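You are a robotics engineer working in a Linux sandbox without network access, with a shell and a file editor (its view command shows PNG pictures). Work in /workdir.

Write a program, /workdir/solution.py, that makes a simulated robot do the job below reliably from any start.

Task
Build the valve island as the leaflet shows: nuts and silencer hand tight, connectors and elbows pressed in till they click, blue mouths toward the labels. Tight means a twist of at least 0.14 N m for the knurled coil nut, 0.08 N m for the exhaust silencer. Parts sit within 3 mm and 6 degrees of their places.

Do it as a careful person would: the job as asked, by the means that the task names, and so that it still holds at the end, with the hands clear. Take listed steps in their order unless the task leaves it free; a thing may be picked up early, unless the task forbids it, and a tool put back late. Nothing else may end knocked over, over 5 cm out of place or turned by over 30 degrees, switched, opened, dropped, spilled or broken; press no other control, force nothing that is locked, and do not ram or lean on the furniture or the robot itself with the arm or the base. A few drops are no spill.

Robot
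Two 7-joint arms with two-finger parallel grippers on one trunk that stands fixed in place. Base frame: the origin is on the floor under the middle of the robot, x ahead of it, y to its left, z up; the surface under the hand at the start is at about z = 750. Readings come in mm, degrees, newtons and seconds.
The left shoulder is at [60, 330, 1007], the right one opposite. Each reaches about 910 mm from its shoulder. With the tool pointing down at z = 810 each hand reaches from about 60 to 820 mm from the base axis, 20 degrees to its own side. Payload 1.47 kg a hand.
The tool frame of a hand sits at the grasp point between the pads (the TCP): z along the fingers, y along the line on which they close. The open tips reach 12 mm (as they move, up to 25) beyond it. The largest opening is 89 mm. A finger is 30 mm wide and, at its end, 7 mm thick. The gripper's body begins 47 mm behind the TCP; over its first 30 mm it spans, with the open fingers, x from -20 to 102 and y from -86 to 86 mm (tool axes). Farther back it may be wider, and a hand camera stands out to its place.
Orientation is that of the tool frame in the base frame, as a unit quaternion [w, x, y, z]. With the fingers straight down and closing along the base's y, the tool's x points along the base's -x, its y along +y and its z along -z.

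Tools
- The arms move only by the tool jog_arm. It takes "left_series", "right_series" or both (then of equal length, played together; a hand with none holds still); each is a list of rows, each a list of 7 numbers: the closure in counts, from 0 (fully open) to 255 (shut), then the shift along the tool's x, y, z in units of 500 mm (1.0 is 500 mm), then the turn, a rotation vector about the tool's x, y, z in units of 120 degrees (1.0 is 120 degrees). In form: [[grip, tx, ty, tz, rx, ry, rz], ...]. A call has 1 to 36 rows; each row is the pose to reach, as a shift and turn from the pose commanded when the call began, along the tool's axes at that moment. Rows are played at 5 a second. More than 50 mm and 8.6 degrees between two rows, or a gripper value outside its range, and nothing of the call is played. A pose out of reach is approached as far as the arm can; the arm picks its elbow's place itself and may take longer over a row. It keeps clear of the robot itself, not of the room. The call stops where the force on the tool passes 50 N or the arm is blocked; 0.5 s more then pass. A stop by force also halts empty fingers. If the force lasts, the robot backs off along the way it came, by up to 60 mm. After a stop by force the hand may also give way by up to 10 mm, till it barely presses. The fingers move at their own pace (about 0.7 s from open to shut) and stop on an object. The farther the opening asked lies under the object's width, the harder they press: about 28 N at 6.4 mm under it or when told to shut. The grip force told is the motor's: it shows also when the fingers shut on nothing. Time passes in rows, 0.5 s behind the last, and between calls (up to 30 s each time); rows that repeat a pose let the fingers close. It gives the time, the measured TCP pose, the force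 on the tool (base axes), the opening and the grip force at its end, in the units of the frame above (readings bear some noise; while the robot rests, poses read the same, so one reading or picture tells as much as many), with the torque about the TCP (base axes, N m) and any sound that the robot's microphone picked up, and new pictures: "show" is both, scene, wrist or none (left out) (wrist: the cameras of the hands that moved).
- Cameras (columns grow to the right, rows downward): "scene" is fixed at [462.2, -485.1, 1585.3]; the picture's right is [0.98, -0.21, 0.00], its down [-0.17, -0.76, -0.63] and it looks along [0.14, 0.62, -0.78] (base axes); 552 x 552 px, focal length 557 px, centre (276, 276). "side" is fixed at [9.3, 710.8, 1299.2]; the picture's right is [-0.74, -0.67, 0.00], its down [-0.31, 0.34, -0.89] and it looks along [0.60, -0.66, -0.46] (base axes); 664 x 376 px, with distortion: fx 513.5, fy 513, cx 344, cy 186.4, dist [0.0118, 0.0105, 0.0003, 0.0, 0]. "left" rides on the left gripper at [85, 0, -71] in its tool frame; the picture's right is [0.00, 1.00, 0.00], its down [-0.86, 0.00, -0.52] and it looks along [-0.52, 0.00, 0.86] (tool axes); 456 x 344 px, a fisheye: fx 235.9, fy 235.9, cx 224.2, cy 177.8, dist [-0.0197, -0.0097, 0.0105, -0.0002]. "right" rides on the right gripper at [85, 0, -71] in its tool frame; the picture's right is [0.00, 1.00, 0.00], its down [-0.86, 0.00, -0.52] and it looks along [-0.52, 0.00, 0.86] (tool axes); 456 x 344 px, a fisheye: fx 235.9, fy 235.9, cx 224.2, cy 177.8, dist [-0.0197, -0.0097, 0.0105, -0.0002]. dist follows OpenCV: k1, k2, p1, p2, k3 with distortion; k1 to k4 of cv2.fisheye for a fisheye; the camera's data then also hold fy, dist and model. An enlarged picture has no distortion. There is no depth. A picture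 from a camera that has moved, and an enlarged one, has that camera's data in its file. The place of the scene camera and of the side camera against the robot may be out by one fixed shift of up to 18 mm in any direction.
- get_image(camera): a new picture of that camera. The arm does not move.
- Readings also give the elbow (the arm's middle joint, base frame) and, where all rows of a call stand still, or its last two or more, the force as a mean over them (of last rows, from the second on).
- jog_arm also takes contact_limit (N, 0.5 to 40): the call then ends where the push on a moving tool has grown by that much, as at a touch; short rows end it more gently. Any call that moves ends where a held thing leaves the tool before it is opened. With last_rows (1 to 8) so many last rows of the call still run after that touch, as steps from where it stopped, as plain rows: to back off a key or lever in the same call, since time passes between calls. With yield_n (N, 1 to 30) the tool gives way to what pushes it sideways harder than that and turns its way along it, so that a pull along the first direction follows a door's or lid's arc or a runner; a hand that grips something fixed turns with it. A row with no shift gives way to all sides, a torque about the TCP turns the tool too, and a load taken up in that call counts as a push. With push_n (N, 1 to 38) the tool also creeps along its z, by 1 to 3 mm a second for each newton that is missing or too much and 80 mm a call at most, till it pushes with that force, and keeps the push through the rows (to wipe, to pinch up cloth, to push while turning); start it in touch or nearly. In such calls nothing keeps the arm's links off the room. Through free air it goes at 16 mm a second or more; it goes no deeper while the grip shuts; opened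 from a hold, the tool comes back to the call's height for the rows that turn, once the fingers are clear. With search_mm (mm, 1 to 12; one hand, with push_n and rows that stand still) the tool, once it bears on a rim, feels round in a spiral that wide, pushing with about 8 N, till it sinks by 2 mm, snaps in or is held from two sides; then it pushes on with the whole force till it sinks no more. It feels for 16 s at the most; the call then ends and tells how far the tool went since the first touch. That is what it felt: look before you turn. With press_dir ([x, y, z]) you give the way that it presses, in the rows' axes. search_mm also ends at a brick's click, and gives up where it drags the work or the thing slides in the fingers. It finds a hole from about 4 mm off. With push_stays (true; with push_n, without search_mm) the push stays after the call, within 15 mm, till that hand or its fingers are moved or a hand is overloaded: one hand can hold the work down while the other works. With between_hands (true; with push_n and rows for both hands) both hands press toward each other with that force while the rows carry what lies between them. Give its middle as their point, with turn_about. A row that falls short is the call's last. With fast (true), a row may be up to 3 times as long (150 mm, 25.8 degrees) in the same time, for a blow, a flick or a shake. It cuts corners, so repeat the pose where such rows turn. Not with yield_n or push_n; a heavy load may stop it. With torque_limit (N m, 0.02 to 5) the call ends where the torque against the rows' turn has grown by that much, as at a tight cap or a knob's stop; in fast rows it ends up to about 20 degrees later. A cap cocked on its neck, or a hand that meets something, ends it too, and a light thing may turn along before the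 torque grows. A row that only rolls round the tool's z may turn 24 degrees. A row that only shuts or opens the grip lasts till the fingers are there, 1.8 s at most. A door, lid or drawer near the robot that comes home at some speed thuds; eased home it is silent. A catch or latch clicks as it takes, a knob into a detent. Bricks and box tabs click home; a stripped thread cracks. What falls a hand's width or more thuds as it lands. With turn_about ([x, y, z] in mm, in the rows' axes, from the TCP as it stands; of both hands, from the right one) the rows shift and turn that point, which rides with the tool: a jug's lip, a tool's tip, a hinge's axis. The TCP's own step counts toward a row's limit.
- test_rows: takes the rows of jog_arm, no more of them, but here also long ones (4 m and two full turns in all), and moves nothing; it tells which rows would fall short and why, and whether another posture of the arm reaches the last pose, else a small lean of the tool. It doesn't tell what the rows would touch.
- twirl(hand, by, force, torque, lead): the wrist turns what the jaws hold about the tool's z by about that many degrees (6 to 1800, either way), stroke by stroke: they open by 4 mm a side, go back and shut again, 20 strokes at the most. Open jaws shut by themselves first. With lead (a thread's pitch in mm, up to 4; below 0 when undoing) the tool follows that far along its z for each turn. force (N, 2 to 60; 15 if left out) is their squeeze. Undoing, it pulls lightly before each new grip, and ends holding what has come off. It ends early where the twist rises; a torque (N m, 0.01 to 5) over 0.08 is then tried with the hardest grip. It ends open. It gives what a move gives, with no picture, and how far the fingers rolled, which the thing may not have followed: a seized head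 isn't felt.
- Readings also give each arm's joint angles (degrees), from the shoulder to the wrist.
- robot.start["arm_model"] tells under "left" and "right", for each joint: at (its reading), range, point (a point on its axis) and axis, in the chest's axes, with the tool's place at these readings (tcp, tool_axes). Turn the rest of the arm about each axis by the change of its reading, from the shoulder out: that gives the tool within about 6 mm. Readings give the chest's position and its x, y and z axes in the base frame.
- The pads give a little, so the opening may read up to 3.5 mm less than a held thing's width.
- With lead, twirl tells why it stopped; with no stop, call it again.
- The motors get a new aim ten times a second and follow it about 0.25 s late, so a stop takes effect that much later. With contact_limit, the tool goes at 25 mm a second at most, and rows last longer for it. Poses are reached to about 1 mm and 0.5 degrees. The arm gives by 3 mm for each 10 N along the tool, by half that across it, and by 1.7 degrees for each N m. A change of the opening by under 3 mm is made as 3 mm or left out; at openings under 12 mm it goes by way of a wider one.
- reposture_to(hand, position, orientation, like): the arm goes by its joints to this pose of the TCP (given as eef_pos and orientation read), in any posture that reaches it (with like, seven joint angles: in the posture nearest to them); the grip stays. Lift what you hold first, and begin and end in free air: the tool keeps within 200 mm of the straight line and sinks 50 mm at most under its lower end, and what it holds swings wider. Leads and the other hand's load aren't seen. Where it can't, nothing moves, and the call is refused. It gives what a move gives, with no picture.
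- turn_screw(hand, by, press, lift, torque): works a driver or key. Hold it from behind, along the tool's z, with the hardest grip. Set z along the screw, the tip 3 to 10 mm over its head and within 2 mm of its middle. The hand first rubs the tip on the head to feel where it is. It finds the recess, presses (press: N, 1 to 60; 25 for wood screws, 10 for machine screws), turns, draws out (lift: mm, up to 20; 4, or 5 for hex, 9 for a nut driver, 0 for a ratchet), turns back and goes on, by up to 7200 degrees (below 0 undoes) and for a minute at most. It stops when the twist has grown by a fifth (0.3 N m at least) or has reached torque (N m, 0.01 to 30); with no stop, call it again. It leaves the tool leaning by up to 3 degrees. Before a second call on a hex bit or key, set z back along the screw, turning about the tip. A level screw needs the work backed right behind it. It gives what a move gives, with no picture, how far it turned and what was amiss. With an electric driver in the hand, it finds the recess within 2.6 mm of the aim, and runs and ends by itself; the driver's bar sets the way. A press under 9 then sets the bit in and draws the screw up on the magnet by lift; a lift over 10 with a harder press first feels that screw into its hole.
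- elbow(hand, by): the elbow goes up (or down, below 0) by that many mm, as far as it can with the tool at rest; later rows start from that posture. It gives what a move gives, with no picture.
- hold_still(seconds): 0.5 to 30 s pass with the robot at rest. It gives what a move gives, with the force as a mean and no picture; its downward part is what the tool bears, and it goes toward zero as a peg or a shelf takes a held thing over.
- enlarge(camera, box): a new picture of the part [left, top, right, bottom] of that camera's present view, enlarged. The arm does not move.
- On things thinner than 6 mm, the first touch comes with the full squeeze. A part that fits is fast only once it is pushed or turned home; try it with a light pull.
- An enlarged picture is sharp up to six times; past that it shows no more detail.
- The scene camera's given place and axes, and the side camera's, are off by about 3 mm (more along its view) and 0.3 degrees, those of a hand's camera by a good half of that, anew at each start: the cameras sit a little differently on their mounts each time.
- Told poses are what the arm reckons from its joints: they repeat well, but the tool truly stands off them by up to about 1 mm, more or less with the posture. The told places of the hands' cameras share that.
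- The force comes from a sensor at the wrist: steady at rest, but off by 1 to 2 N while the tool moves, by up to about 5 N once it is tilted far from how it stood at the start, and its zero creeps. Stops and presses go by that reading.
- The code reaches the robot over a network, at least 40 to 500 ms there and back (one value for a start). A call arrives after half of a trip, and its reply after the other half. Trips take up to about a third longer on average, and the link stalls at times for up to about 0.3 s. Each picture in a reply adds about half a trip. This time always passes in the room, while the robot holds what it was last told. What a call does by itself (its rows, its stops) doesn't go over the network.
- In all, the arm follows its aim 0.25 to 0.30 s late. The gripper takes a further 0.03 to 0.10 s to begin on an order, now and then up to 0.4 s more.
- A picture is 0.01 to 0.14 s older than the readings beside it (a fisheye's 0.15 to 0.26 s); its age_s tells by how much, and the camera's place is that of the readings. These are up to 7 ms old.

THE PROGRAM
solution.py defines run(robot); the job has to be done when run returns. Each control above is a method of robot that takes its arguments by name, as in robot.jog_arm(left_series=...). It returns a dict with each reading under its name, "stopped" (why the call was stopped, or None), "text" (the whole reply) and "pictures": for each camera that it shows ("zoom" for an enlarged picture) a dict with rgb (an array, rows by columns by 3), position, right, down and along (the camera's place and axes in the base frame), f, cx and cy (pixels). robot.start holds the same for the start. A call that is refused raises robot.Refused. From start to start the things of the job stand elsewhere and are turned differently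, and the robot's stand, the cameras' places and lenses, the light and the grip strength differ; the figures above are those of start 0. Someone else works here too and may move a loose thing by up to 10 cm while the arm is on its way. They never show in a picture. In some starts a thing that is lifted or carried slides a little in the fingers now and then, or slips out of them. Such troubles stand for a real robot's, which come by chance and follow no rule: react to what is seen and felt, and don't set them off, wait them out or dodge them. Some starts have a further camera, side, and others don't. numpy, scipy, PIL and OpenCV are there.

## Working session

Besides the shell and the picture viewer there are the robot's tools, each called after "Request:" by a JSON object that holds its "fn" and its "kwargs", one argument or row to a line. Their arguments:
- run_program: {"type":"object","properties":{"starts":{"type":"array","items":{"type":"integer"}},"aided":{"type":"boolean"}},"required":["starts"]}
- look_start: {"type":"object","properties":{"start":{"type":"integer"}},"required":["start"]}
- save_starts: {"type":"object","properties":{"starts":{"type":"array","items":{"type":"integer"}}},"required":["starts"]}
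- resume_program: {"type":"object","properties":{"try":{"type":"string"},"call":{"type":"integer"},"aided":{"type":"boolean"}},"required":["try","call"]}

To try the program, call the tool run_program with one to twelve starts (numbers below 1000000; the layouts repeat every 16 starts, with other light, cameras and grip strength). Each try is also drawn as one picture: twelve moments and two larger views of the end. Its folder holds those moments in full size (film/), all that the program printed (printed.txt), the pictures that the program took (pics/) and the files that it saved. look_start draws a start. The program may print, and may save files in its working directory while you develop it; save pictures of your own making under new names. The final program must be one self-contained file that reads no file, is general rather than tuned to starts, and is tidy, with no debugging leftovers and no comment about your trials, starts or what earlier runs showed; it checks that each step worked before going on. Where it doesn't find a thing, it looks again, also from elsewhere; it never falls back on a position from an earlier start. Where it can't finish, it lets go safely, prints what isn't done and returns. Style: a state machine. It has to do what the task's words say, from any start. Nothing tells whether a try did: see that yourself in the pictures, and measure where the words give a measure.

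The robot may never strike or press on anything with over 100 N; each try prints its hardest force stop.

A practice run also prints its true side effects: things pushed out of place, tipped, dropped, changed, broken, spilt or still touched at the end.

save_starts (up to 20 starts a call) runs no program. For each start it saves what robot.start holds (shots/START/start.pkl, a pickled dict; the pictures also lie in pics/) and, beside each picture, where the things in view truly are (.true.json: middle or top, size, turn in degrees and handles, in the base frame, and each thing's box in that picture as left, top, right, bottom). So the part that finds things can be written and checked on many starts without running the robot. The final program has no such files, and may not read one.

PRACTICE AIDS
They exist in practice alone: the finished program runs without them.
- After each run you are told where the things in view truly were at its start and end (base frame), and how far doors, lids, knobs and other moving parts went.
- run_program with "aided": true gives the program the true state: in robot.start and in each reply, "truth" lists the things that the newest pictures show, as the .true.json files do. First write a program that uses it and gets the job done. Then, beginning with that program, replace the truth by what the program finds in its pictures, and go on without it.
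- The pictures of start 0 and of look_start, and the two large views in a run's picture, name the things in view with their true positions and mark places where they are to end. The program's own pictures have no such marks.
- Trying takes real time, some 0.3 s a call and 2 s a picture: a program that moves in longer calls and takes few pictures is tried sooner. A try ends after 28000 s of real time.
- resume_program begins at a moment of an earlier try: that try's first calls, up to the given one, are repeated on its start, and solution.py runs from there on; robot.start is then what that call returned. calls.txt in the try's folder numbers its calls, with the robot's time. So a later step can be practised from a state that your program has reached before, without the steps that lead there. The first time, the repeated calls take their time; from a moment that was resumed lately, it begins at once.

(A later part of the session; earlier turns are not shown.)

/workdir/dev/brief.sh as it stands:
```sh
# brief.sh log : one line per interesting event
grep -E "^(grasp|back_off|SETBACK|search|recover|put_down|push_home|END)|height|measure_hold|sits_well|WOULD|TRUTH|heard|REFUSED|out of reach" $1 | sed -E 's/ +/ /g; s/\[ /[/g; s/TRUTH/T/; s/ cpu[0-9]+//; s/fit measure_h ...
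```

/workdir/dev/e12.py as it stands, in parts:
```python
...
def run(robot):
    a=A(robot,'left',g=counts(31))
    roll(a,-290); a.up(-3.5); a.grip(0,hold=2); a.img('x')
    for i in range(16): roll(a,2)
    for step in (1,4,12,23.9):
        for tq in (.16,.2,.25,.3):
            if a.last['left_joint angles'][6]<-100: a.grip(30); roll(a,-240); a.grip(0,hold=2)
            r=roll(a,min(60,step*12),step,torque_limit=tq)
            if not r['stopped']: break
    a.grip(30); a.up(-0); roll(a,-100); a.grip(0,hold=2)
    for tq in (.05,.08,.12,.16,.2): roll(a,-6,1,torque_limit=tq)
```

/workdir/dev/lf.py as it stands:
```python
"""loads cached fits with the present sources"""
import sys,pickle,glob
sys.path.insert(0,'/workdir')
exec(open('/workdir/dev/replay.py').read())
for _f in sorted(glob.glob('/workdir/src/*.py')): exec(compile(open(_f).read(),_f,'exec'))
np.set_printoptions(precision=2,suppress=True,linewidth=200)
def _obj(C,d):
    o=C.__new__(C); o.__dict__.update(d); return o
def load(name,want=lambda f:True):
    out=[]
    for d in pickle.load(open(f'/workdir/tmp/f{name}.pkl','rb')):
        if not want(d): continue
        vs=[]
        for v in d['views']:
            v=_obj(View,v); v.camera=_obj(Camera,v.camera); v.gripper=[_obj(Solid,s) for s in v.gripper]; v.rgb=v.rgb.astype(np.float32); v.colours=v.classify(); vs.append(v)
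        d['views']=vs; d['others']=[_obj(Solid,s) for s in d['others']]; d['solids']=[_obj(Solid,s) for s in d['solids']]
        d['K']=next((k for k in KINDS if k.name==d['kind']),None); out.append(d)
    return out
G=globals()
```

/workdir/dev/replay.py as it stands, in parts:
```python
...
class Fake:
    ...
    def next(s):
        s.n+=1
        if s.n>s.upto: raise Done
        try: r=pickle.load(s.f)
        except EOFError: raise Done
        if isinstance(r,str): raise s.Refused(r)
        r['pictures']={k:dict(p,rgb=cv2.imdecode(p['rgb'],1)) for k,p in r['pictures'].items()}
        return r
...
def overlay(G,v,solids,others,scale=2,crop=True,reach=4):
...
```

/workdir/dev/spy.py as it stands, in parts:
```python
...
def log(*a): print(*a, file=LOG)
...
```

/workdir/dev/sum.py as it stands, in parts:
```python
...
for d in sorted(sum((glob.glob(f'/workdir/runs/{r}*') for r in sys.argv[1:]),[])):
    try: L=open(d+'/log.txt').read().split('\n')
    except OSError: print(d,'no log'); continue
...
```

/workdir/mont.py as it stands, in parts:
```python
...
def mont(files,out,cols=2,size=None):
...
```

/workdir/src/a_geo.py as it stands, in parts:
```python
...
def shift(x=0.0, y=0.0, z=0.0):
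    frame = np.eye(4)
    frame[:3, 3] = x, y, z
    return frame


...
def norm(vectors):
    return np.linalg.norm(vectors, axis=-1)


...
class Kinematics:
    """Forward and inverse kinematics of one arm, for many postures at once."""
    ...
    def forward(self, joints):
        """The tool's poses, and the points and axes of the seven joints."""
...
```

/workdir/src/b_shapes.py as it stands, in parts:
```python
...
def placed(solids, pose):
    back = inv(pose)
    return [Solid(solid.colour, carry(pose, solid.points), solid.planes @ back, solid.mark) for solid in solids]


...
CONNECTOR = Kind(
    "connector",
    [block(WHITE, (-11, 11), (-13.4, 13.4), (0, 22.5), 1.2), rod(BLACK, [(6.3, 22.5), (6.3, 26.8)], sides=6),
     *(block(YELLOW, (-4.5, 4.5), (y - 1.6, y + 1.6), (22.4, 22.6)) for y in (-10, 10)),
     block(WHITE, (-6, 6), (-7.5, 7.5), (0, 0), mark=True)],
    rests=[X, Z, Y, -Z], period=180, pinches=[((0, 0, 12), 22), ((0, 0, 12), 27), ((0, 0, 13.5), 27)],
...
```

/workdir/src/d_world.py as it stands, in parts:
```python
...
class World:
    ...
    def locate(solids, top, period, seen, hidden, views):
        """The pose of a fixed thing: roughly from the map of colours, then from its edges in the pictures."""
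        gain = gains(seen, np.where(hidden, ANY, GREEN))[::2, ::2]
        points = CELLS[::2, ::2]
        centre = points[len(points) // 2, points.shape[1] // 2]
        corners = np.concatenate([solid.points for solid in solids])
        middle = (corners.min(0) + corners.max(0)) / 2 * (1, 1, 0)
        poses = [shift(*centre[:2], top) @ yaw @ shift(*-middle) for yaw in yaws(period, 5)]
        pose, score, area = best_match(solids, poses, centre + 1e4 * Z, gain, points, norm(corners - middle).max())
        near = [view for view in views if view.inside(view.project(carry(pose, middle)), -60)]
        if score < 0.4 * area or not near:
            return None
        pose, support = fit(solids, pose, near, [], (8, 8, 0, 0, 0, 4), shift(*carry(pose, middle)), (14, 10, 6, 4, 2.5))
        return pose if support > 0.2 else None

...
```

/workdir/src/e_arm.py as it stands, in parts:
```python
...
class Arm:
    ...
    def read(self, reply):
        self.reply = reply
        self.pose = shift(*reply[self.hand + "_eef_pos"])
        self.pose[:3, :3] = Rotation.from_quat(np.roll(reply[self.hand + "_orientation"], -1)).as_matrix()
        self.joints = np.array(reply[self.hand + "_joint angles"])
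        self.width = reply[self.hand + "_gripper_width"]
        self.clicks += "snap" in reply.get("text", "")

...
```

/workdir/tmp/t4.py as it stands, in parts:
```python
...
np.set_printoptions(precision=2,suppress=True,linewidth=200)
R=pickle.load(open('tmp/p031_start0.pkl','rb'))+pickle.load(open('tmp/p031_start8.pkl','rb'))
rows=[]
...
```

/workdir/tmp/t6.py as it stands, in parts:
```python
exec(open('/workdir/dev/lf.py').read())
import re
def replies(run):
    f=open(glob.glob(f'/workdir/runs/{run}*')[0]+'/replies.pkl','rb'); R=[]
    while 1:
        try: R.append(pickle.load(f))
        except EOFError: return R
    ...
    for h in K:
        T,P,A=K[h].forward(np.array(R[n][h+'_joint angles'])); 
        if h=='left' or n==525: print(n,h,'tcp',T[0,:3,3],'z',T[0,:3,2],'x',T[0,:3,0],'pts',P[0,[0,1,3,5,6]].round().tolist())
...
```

View /workdir/runs/035_start2/film.png

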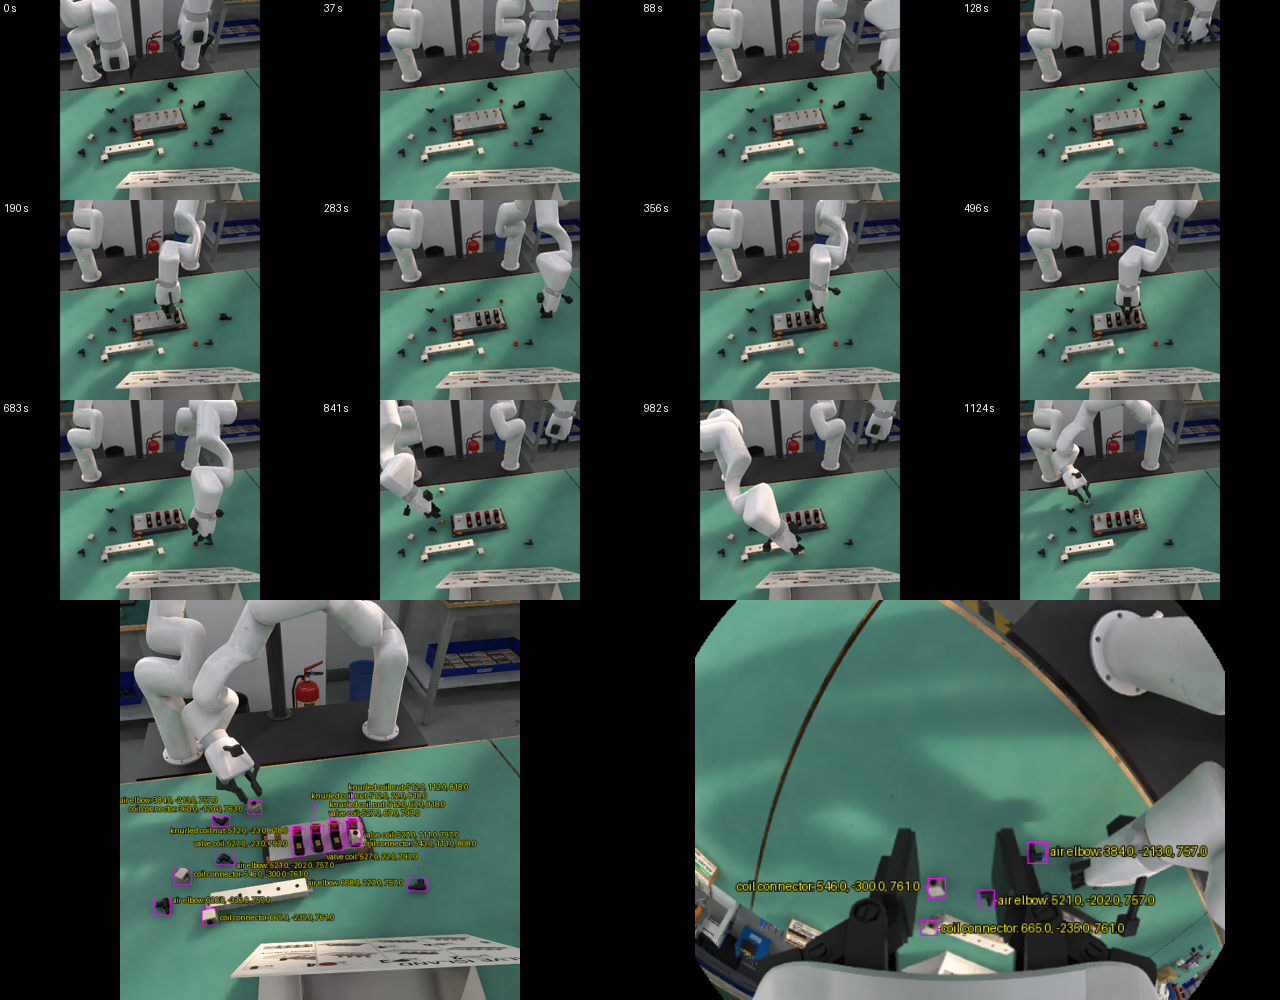

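```bash
cd /workdir && cat > tmp/t7.py <<'EOF'
exec(open('/workdir/dev/lf.py').read())
def replies(run):
    f=open(glob.glob(f'/workdir/runs/{run}*')[0]+'/replies.pkl','rb'); R=[]
    while 1:
        try: r=pickle.load(f); R.append(r if isinstance(r,str) else {k:v for k,v in r.items() if k!='pictures'})
        except EOFError: return R
def skel(K,j,base):
    T,P,A=K.forward(j); pts=[P[:,0]-(0,0,260),P[:,0],P[:,3],P[:,5],P[:,6],T[:,:3,3]][0 if base else 2:]
    return np.concatenate([a[:,None]+(b-a)[:,None]*np.linspace(0,1,6)[:,None] for a,b in zip(pts,pts[1:])],1)
out=[]
for run in('035_start2','035_start5','031_start0','031_start8','031_start10'):
    R=replies(run); K={h:Kinematics(R[0],h) for h in('left','right')}
    L=open(glob.glob(f'/workdir/runs/{run}*')[0]+'/log.txt').read().split('\n')
    import re
    for l in L:
        m=re.match(r'    #(\d+) (rep|reposture_to) (\w)',l)
        if not m: continue
        n=int(m[1]); a=next(R[k] for k in range(n-1,-1,-1) if isinstance(R[k],dict) and 'left_joint angles' in R[k])
        if m[3]=='R':
            nx=[R[k] for k in range(n+1,n+5)]; h='left' if abs(np.subtract(nx[0]['left_joint angles'],a['left_joint angles'])).max()>2 else 'right'; b=nx[-1]
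        else: h={'l':'left','r':'right'}[m[3]]; b=R[n]
        o='left' if h=='right' else 'right'
        S=skel(K[h],np.linspace(a[h+'_joint angles'],b[h+'_joint angles'],10),False).reshape(-1,3); O=skel(K[o],np.array(a[o+'_joint angles']),True)[0]
        D=norm(S[:,None]-O); i,j=np.unravel_index(D.argmin(),D.shape)
        out.append((round(D.min()),run,n,m[3],S[i].round().tolist(),O[j].round().tolist(),abs(np.subtract(a[h+'_joint angles'],b[h+'_joint angles'])).max().round()))
out.sort()
for o in out[:22]: print(o)
print([o for o in out[22:] if o[3]=='R'],len(out))
EOF
python3 tmp/t7.py
```

```text
(187, '035_start5', 274, 'r', [367.0, 270.0, 987.0], [306.0, 444.0, 1018.0], np.float64(92.0))
(190, '035_start5', 282, 'r', [366.0, 268.0, 977.0], [306.0, 444.0, 1018.0], np.float64(75.0))
(197, '035_start2', 526, 'R', [180.0, -174.0, 1021.0], [60.0, -330.0, 1007.0], np.float64(80.0))
(198, '035_start5', 570, 'R', [332.0, -279.0, 912.0], [304.0, -444.0, 1018.0], np.float64(111.0))
(201, '035_start5', 583, 'l', [336.0, -283.0, 901.0], [304.0, -444.0, 1018.0], np.float64(68.0))
(205, '031_start10', 838, 'l', [387.0, -262.0, 969.0], [305.0, -444.0, 1018.0], np.float64(91.0))
(209, '031_start10', 847, 'l', [386.0, -261.0, 960.0], [305.0, -444.0, 1018.0], np.float64(100.0))
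(220, '035_start5', 584, 'l', [479.0, -325.0, 959.0], [304.0, -444.0, 1018.0], np.float64(65.0))
(229, '035_start5', 849, 'r', [411.0, 241.0, 1089.0], [305.0, 444.0, 1078.0], np.float64(75.0))
(236, '035_start5', 841, 'r', [412.0, 239.0, 969.0], [305.0, 444.0, 1018.0], np.float64(53.0))
(237, '031_start8', 473, 'r', [335.0, 210.0, 999.0], [305.0, 444.0, 1018.0], np.float64(69.0))
(239, '035_start5', 494, 'l', [339.0, -209.0, 1090.0], [304.0, -445.0, 1078.0], np.float64(78.0))
(242, '035_start5', 747, 'l', [388.0, -219.0, 989.0], [304.0, -444.0, 1018.0], np.float64(92.0))
(244, '031_start8', 484, 'r', [318.0, 207.0, 965.0], [305.0, 444.0, 1018.0], np.float64(69.0))
(244, '035_start5', 486, 'l', [343.0, -209.0, 969.0], [304.0, -444.0, 1018.0], np.float64(66.0))
(244, '035_start5', 739, 'l', [389.0, -221.0, 970.0], [304.0, -444.0, 1018.0], np.float64(75.0))
(246, '035_start2', 485, 'r', [411.0, 239.0, 931.0], [304.0, 444.0, 1018.0], np.float64(107.0))
(247, '031_start0', 679, 'r', [251.0, 174.0, 1021.0], [60.0, 330.0, 1007.0], np.float64(85.0))
(247, '031_start0', 688, 'r', [252.0, 175.0, 996.0], [60.0, 330.0, 1007.0], np.float64(97.0))
(251, '035_start5', 641, 'R', [441.0, -254.0, 928.0], [304.0, -445.0, 1018.0], np.float64(73.0))
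(257, '035_start2', 494, 'r', [398.0, 227.0, 915.0], [304.0, 444.0, 1018.0], np.float64(96.0))
(260, '035_start2', 517, 'l', [331.0, -188.0, 988.0], [305.0, -444.0, 1018.0], np.float64(36.0))
[(262, '035_start5', 908, 'R', [483.0, -255.0, 990.0], [304.0, -444.0, 1018.0], np.float64(70.0))] 573
```

```bash
cd /workdir && grep -E "^(grasp|align|feel|SETB)|fit (measure_hold|<genexpr>|align|measure_seat)|TRUTH|height" runs/035_start5/log.txt | sed -E 's/ +/ /g; s/ cpu[0-9]+//' | awk '/^grasp.*(elbow|connector)/{p=1} p' | cut -c1-190 | grep -v "^align" | head -120
```

```text
grasp t1016 left connector [ 421.2 -177.6 761. ] up[1. 0. 0.] -> table [500. 240. 750.] pen0 TRUTH [422.0, -178.0, 761.0] yaw -159.0 tilt 90 z [750.0, 772.0] vs [ 421.2 -177.6 761. ]
 TRUTH [500.0, 239.0, 813.0] yaw 60.0 tilt 0 z [799.0, 826.0] vs [500. 239.4 813.5] goal [500. 240. 750.] 60.0
 height 0.9 off [-0. -0.1]
grasp t1054 left connector [500.2 239.5 763.4] up[0. 0. 1.] -> seat [543. 110.7 794. ] pen0 TRUTH [500.0, 240.0, 763.0] yaw 60.0 tilt 0 z [750.0, 777.0] vs [500.2 239.5 763.4]
 fit measure_hold #516 support 0.65 moved [ 1.5 -0. 1.7] [ 0. 0. -0.]
 fit <genexpr> #516 support 0.65 moved [ 1. -0.1 2.3] [0. 0.5 0. ]
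 fit <genexpr> #516 support 0.49 moved [ 2.6 -0.1 6.1] [0. 0.2 0. ]
 fit <genexpr> #516 support 0.65 moved [-4.9 -0.1 2.3] [ 0. 0.5 -0. ]
 fit <genexpr> #516 support 0.65 moved [ 1.1 -0.1 2.3] [ 0. 15.6 0. ]
 fit <genexpr> #516 support 0.65 moved [ 1. -0.1 2.3] [ 0. -14.4 0. ]
 fit measure_seat #516 support 0.68 moved [ 0.4 0.3 -0.1] [0. 0. 0.]
 fit measure_seat #516 support 0.45 moved [-0.5 -0.2 0. ] [ 0. 0. -0.]
 TRUTH [543.0, 111.0, 833.0] yaw 90.0 tilt 2 z [819.0, 846.0] vs [544.8 110.4 833.9] goal [542.9 110.9 793.9] -90.3
 height 6.7 off [ 1.6 -0. ]
 height 0.8 off [ 2.1 -0. ]
 fit measure_seat #524 support 0.63 moved [ 0. -0.1 -0.2] [0. 0. 0.1]
 fit measure_seat #524 support 0.34 moved [-0.1 -0. 0. ] [ 0. 0. -0.5]
 TRUTH [543.0, 111.0, 808.0] yaw 90.0 tilt 0 z [794.0, 821.0] vs [542.9 110.9 807.3]
grasp t1100 right connector [ 560.5 -199.3 761. ] up[1. 0. 0.] -> table [ 560. -300. 750.] pen0 TRUTH [560.0, -198.0, 761.0] yaw -83.0 tilt 90 z [750.0, 772.0] vs [ 560.5 -199.3 761. ]
 TRUTH [561.0, -300.0, 812.0] yaw 90.0 tilt 0 z [799.0, 826.0] vs [ 560.2 -299.5 813.8] goal [ 560. -300. 750.] 90.0
 height 1.6 off [0.7 0. ]
grasp t1138 right connector [ 561.6 -300.4 763.4] up[0. 0. 1.] -> seat [543.3 65.9 794. ] pen0 TRUTH [561.0, -300.0, 763.0] yaw 90.0 tilt 0 z [750.0, 777.0] vs [ 561.6 -300.4 763.4]
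 fit measure_hold #559 support 0.65 moved [ 0.8 -0.2 -0. ] [-0. -0. 0.]
 fit <genexpr> #559 support 0.64 moved [ 1.3 -0.1 -0.5] [-0. -1.4 -0. ]
 fit <genexpr> #559 support 0.64 moved [ 7.3 -0.1 -0.4] [ 0. -1.4 0. ]
 fit <genexpr> #559 support 0.64 moved [-4.5 -0.1 -0.9] [-0. -1.5 -0.1]
 fit <genexpr> #559 support 0.64 moved [ 1.4 -0.1 -0.7] [-0. 13.5 -0. ]
 fit <genexpr> #559 support 0.64 moved [ 1.3 -0.1 -0.6] [ 0. -16.4 0. ]
 fit measure_seat #559 support 0.66 moved [ 0.4 -0.2 -0.3] [ 0. 0. -0.1]
 fit measure_seat #559 support 0.64 moved [-0.6 0.1 0. ] [ 0. 0. -1.]
 TRUTH [542.0, 67.0, 835.0] yaw 90.0 tilt 0 z [822.0, 849.0] vs [544. 66.5 835.2] goal [543.1 65.3 793.7] -91.3
 height 5.9 off [1. 0.2]
 height -0.2 off [1.6 0.4]
 fit measure_seat #567 support 0.66 moved [ 0.2 0.4 -0.4] [ 0. 0. -0.1]
 fit measure_seat #567 support 0.36 moved [-0.3 -0. 0. ] [ 0. 0. -0.9]
 TRUTH [543.0, 66.0, 808.0] yaw 89.0 tilt 0 z [794.0, 821.0] vs [543.1 65.3 807.1]
grasp t1189 left connector [ 474.9 -328. 761. ] up[1. 0. 0.] -> table [ 480. -340. 750.] pen60 TRUTH [475.0, -327.0, 761.0] yaw 161.0 tilt 90 z [750.0, 772.0] vs [ 474.9 -328. 761. ]
 TRUTH [480.0, -339.0, 814.0] yaw 90.0 tilt 0 z [801.0, 828.0] vs [ 479.4 -339.5 813.7] goal [ 480. -340. 750.] 90.0
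 height 0.5 off [0.4 0.3]
grasp t1231 right connector [ 481.5 -339.7 763.4] up[0. 0. 1.] -> seat [543.6 21.1 794. ] pen0 TRUTH [481.0, -340.0, 763.0] yaw 90.0 tilt 0 z [750.0, 777.0] vs [ 481.5 -339.7 763.4]
 fit measure_hold #606 support 0.64 moved [ 0.5 -0.1 -0.1] [ 0. 0. -0.1]
 fit <genexpr> #606 support 0.63 moved [ 1.1 -0. -0.7] [ 0. -1.3 -0.1]
 fit <genexpr> #606 support 0.63 moved [ 7. -0. -0.5] [ 0. -1.3 -0.1]
 fit <genexpr> #606 support 0.63 moved [-4.9 -0. -0.9] [ 0. -1.3 -0.1]
 fit <genexpr> #606 support 0.63 moved [ 1.1 -0. -0.7] [ 0. 13.7 -0.1]
 fit <genexpr> #606 support 0.63 moved [ 1.1 -0. -0.7] [ -0. -16.2 -0.1]
 fit measure_seat #606 support 0.67 moved [-0. 0.1 -0.3] [0. 0. 0.1]
 fit measure_seat #606 support 0.56 moved [-0.3 0.3 0. ] [ 0. 0. -0.]
 TRUTH [542.0, 22.0, 836.0] yaw 90.0 tilt 0 z [822.0, 849.0] vs [544. 21.2 835.6] goal [543.3 21.4 793.7] -90.3
 height 5.7 off [1. 0.]
 height 0.0 off [1.3 0.2]
 fit measure_seat #614 support 0.69 moved [ 0.4 0.2 -0.3] [0. 0. 0.1]
 fit measure_seat #614 support 0.37 moved [-0. 0.3 0. ] [ 0. 0. -0.2]
 TRUTH [543.0, 22.0, 807.0] yaw 90.0 tilt 0 z [794.0, 821.0] vs [543.3 21.4 807.1]
grasp t1274 right connector [ 696.5 -175. 761. ] up[1. 0. 0.] -> table [ 573.4 -220. 761. ] pen54 TRUTH [696.0, -174.0, 761.0] yaw -145.0 tilt 90 z [750.0, 772.0] vs [ 696.5 -175. 761. ]
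 TRUTH [560.0, -219.0, 808.0] yaw 82.0 tilt 90 z [797.0, 820.0] vs [ 560.3 -219.9 811.6] goal [ 573.4 -220. 761. ] -0.0
 height 2.9 off [0.9 0.2]
grasp t1308 left connector [ 561.4 -219.1 761. ] up[1. 0. 0.] -> table [ 500. -340. 750.] pen60 TRUTH [561.0, -219.0, 761.0] yaw -180.0 tilt 90 z [750.0, 772.0] vs [ 561.4 -219.1 761. ]
 TRUTH [500.0, -340.0, 814.0] yaw 90.0 tilt 0 z [800.0, 827.0] vs [ 499.7 -340.3 813.5] goal [ 500. -340. 750.] 90.0
 height 0.1 off [ 0. -0.4]
grasp t1353 right connector [ 500.7 -340.2 763.4] up[0. 0. 1.] -> seat [543.8 -23.6 794. ] pen0 TRUTH [500.0, -340.0, 763.0] yaw 90.0 tilt 0 z [750.0, 777.0] vs [ 500.7 -340.2 763.4]
SETBACK carry the arm was stopped on its way
grasp t1456 left connector [ 562.6 -136.7 763.4] up[0. 0. 1.] -> seat [543.8 -23.6 794. ] pen0 TRUTH [563.0, -136.0, 763.0] yaw -33.0 tilt 0 z [750.0, 777.0] vs [ 562.6 -136.7 763.4]
 fit measure_hold #728 support 0.57 moved [ 0.6 -0. -0.1] [-0. 0. -0.]
 fit <genexpr> #728 support 0.63 moved [ 1.2 -0. -0.8] [ 0. -1.2 -0. ]
 fit <genexpr> #728 support 0.63 moved [ 7. -0. -0.4] [ 0. -1. -0.]
 fit <genexpr> #728 support 0.63 moved [-4.4 -0. -1.3] [ 0. -1.4 -0. ]
 fit <genexpr> #728 support 0.62 moved [ 1.4 -0. -1. ] [ 0. 13.7 0. ]
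 fit <genexpr> #728 support 0.63 moved [ 1.2 -0. -0.7] [ 0. -16.2 -0. ]
 fit measure_seat #728 support 0.67 moved [-0.4 0.2 -0.2] [0. 0. 0.1]
 fit measure_seat #728 support 0.52 moved [-0.4 -0. 0. ] [ 0. 0. -0.2]
 TRUTH [543.0, -23.0, 835.0] yaw 90.0 tilt 1 z [822.0, 849.0] vs [544.2 -23.6 835. ] goal [543. -23.5 793.8] -90.3
 height 5.8 off [ 0.9 -0.3]
 height -0.3 off [ 2. -0.3]
 fit measure_seat #736 support 0.70 moved [ 0.1 -0.2 -0.1] [0. 0. 0.1]
 fit measure_seat #736 support 0.36 moved [-0.1 -0.1 0. ] [ 0. 0. -0.2]
 TRUTH [543.0, -24.0, 808.0] yaw 90.0 tilt 0 z [794.0, 821.0] vs [543. -23.5 807.2]
grasp t1501 left elbow [ 470.8 -250.5 757.1] up[1. 0. 0.] -> hole [630.7 -42.4 765. ] pen0 TRUTH [472.0, -251.0, 757.0] yaw 68.0 tilt 90 z [750.0, 764.0] vs [ 470.8 -250.5 757.1]
 fit measure_hold #750 support 0.75 moved [-1.5 0.5 2.9] [-0. -0. 0.1]
 fit <genexpr> #750 support 0.76 moved [-0.2 0.8 3.2] [ 0. -3.1 -0.7]
 fit <genexpr> #750 support 0.26 moved [-1.4 0.4 -0.5] [0. 0.8 0.1]
 fit <genexpr> #750 support 0.77 moved [-6.1 0.8 2.7] [ 0. -3.2 -0.7]
 fit <genexpr> #750 support 0.68 moved [0.5 0.5 1.5] [-0. -0.1 0.3]
 fit <genexpr> #750 support 0.76 moved [-0.1 0.7 3.2] [ -0. -17.9 -0.7]
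 fit align #750 support 0.98 moved [-1.2 -0.1 -0.4] [0. 0. 0.1]
 TRUTH [637.0, -47.0, 810.0] yaw 79.0 tilt 2 z [789.0, 830.0] vs [636.4 -47.3 810.4] goal [629.5 -42.6 764.6] 74.9
 height 6.1 off [0.5 0.3]
feel t1523 
 height -2.2 off [0.7 0.2]
grasp t1540 left elbow [637.8 -44.6 776. ] up[0. 0. 1.] -> seat [480.6 111.5 769. ] pen0 TRUTH [637.0, -44.0, 776.0] yaw 76.0 tilt 0 z [756.0, 796.0] vs [637.8 -44.6 776. ]
 fit measure_hold #771 support 0.93 moved [0.5 0.2 0.3] [0. 0. 0.1]
 fit measure_seat #771 support 0.76 moved [-1.2 0.1 -0.6] [0. 0. 0.2]
 TRUTH [473.0, 112.0, 825.0] yaw -90.0 tilt 0 z [805.0, 845.0] vs [472.2 111.6 825.1] goal [479.4 111.5 768.4] -89.8
 height 14.8 off [ 0.1 -0.2]
feel t1566 
 height 1.7 off [-0.2 0.1]
 height 0.2 off [-0.1 0.1]
 fit measure_seat #780 support 0.70 moved [-0.2 -0.3 -0.3] [0. 0. 0.1]
 TRUTH [472.0, 111.0, 789.0] yaw -90.0 tilt 0 z [769.0, 809.0] vs [471.8 111.5 788.4]
grasp t1589 left elbow [ 386.3 -244.9 757.1] up[1. 0. 0.] -> hole [629.4 -84.6 765. ] pen60 TRUTH [387.0, -245.0, 757.0] yaw -51.0 tilt 90 z [750.0, 764.0] vs [ 386.3 -244.9 757.1]
 fit measure_hold #794 support 0.92 moved [-0.1 0.5 0.2] [0. 0. 1.]
 fit align #794 support 0.90 moved [-1.5 -1.5 0.5] [ 0. 0. -0.1]
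 TRUTH [624.0, -78.0, 813.0] yaw -133.0 tilt 1 z [792.0, 833.0] vs [623.6 -78.3 812. ] goal [627.9 -86.1 765.5] -135.2
 height 5.8 off [ 0.5 -0.9]
feel t1611 
 height -1.5 off [1.9 3.5]
grasp t1631 right elbow [624.2 -78.8 776. ] up[0. 0. 1.] -> seat [479.4 66.3 769. ] pen0 TRUTH [625.0, -79.0, 776.0] yaw -137.0 tilt 0 z [756.0, 796.0] vs [624.2 -78.8 776. ]
 fit measure_hold #813 support 0.95 moved [-0.3 -0.2 0.1] [-0. 0. 0.1]
 fit measure_seat #813 support 0.73 moved [ 0.1 -0.8 -0.2] [ 0. 0. -0.2]
 TRUTH [473.0, 67.0, 825.0] yaw -90.0 tilt 0 z [805.0, 845.0] vs [472.2 66.1 824.8] goal [479.5 65.5 768.8] -90.0
 height 1.2 off [0.2 0.5]
 height -7.2 off [2.4 0.5]
 fit measure_seat #821 support 0.72 moved [ 0.3 0.3 -0.1] [ 0. 0. -0.1]
 TRUTH [473.0, 67.0, 789.0] yaw -90.0 tilt 0 z [769.0, 809.0] vs [471.9 65.5 788.8]
grasp t1676 right elbow [669.9 77. 757.1] up[1. 0. 0.] -> table [520. 247.6 757.1] pen122 TRUTH [670.0, 77.0, 757.0] yaw 81.0 tilt 90 z [750.0, 764.0] vs [669.9 77. 757.1]
 TRUTH [500.0, 241.0, 807.0] yaw 131.0 tilt 90 z [800.0, 815.0] vs [500.4 240.4 807.6] goal [520. 247.6 757.1] -0.0
 height 0.7 off [0.9 0.9]
grasp t1708 right elbow [499.4 240.1 757.1] up[1. 0. 0.] -> hole [ 627.6 -170.1 765. ] pen0 TRUTH [501.0, 241.0, 757.0] yaw 90.0 tilt 90 z [750.0, 764.0] vs [499.4 240.1 757.1]
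 fit measure_hold #852 support 0.77 moved [-3.9 0.2 -0.3] [-0. -0. -0.3]
 fit <genexpr> #852 support 0.79 moved [-3. 0.3 0.9] [-0. -0.7 -0.8]
```

```bash
cd /workdir && python3 dev/cache.py 035_start5 && cat > tmp/t8.py <<'EOF'
exec(open('/workdir/dev/lf.py').read())
F=load('035_start5',lambda f:f['who'] in('measure_hold',) and f['kind']=='connector')
ims=[]
for f in F[1:4]:
    v=f['views'][0]; P=f['out'][0]
    ims+=[overlay(G,v,placed(CONNECTOR.solids,P),f['others'],6),overlay(G,v,placed(CONNECTOR.solids,shift(-1.5)@P),f['others'],6)]
mont(ims,'tmp/m.png',2,600)
EOF
python3 tmp/t8.py
```

```text
carry: the arm was stopped on its way
Not fitted: coil
195
```

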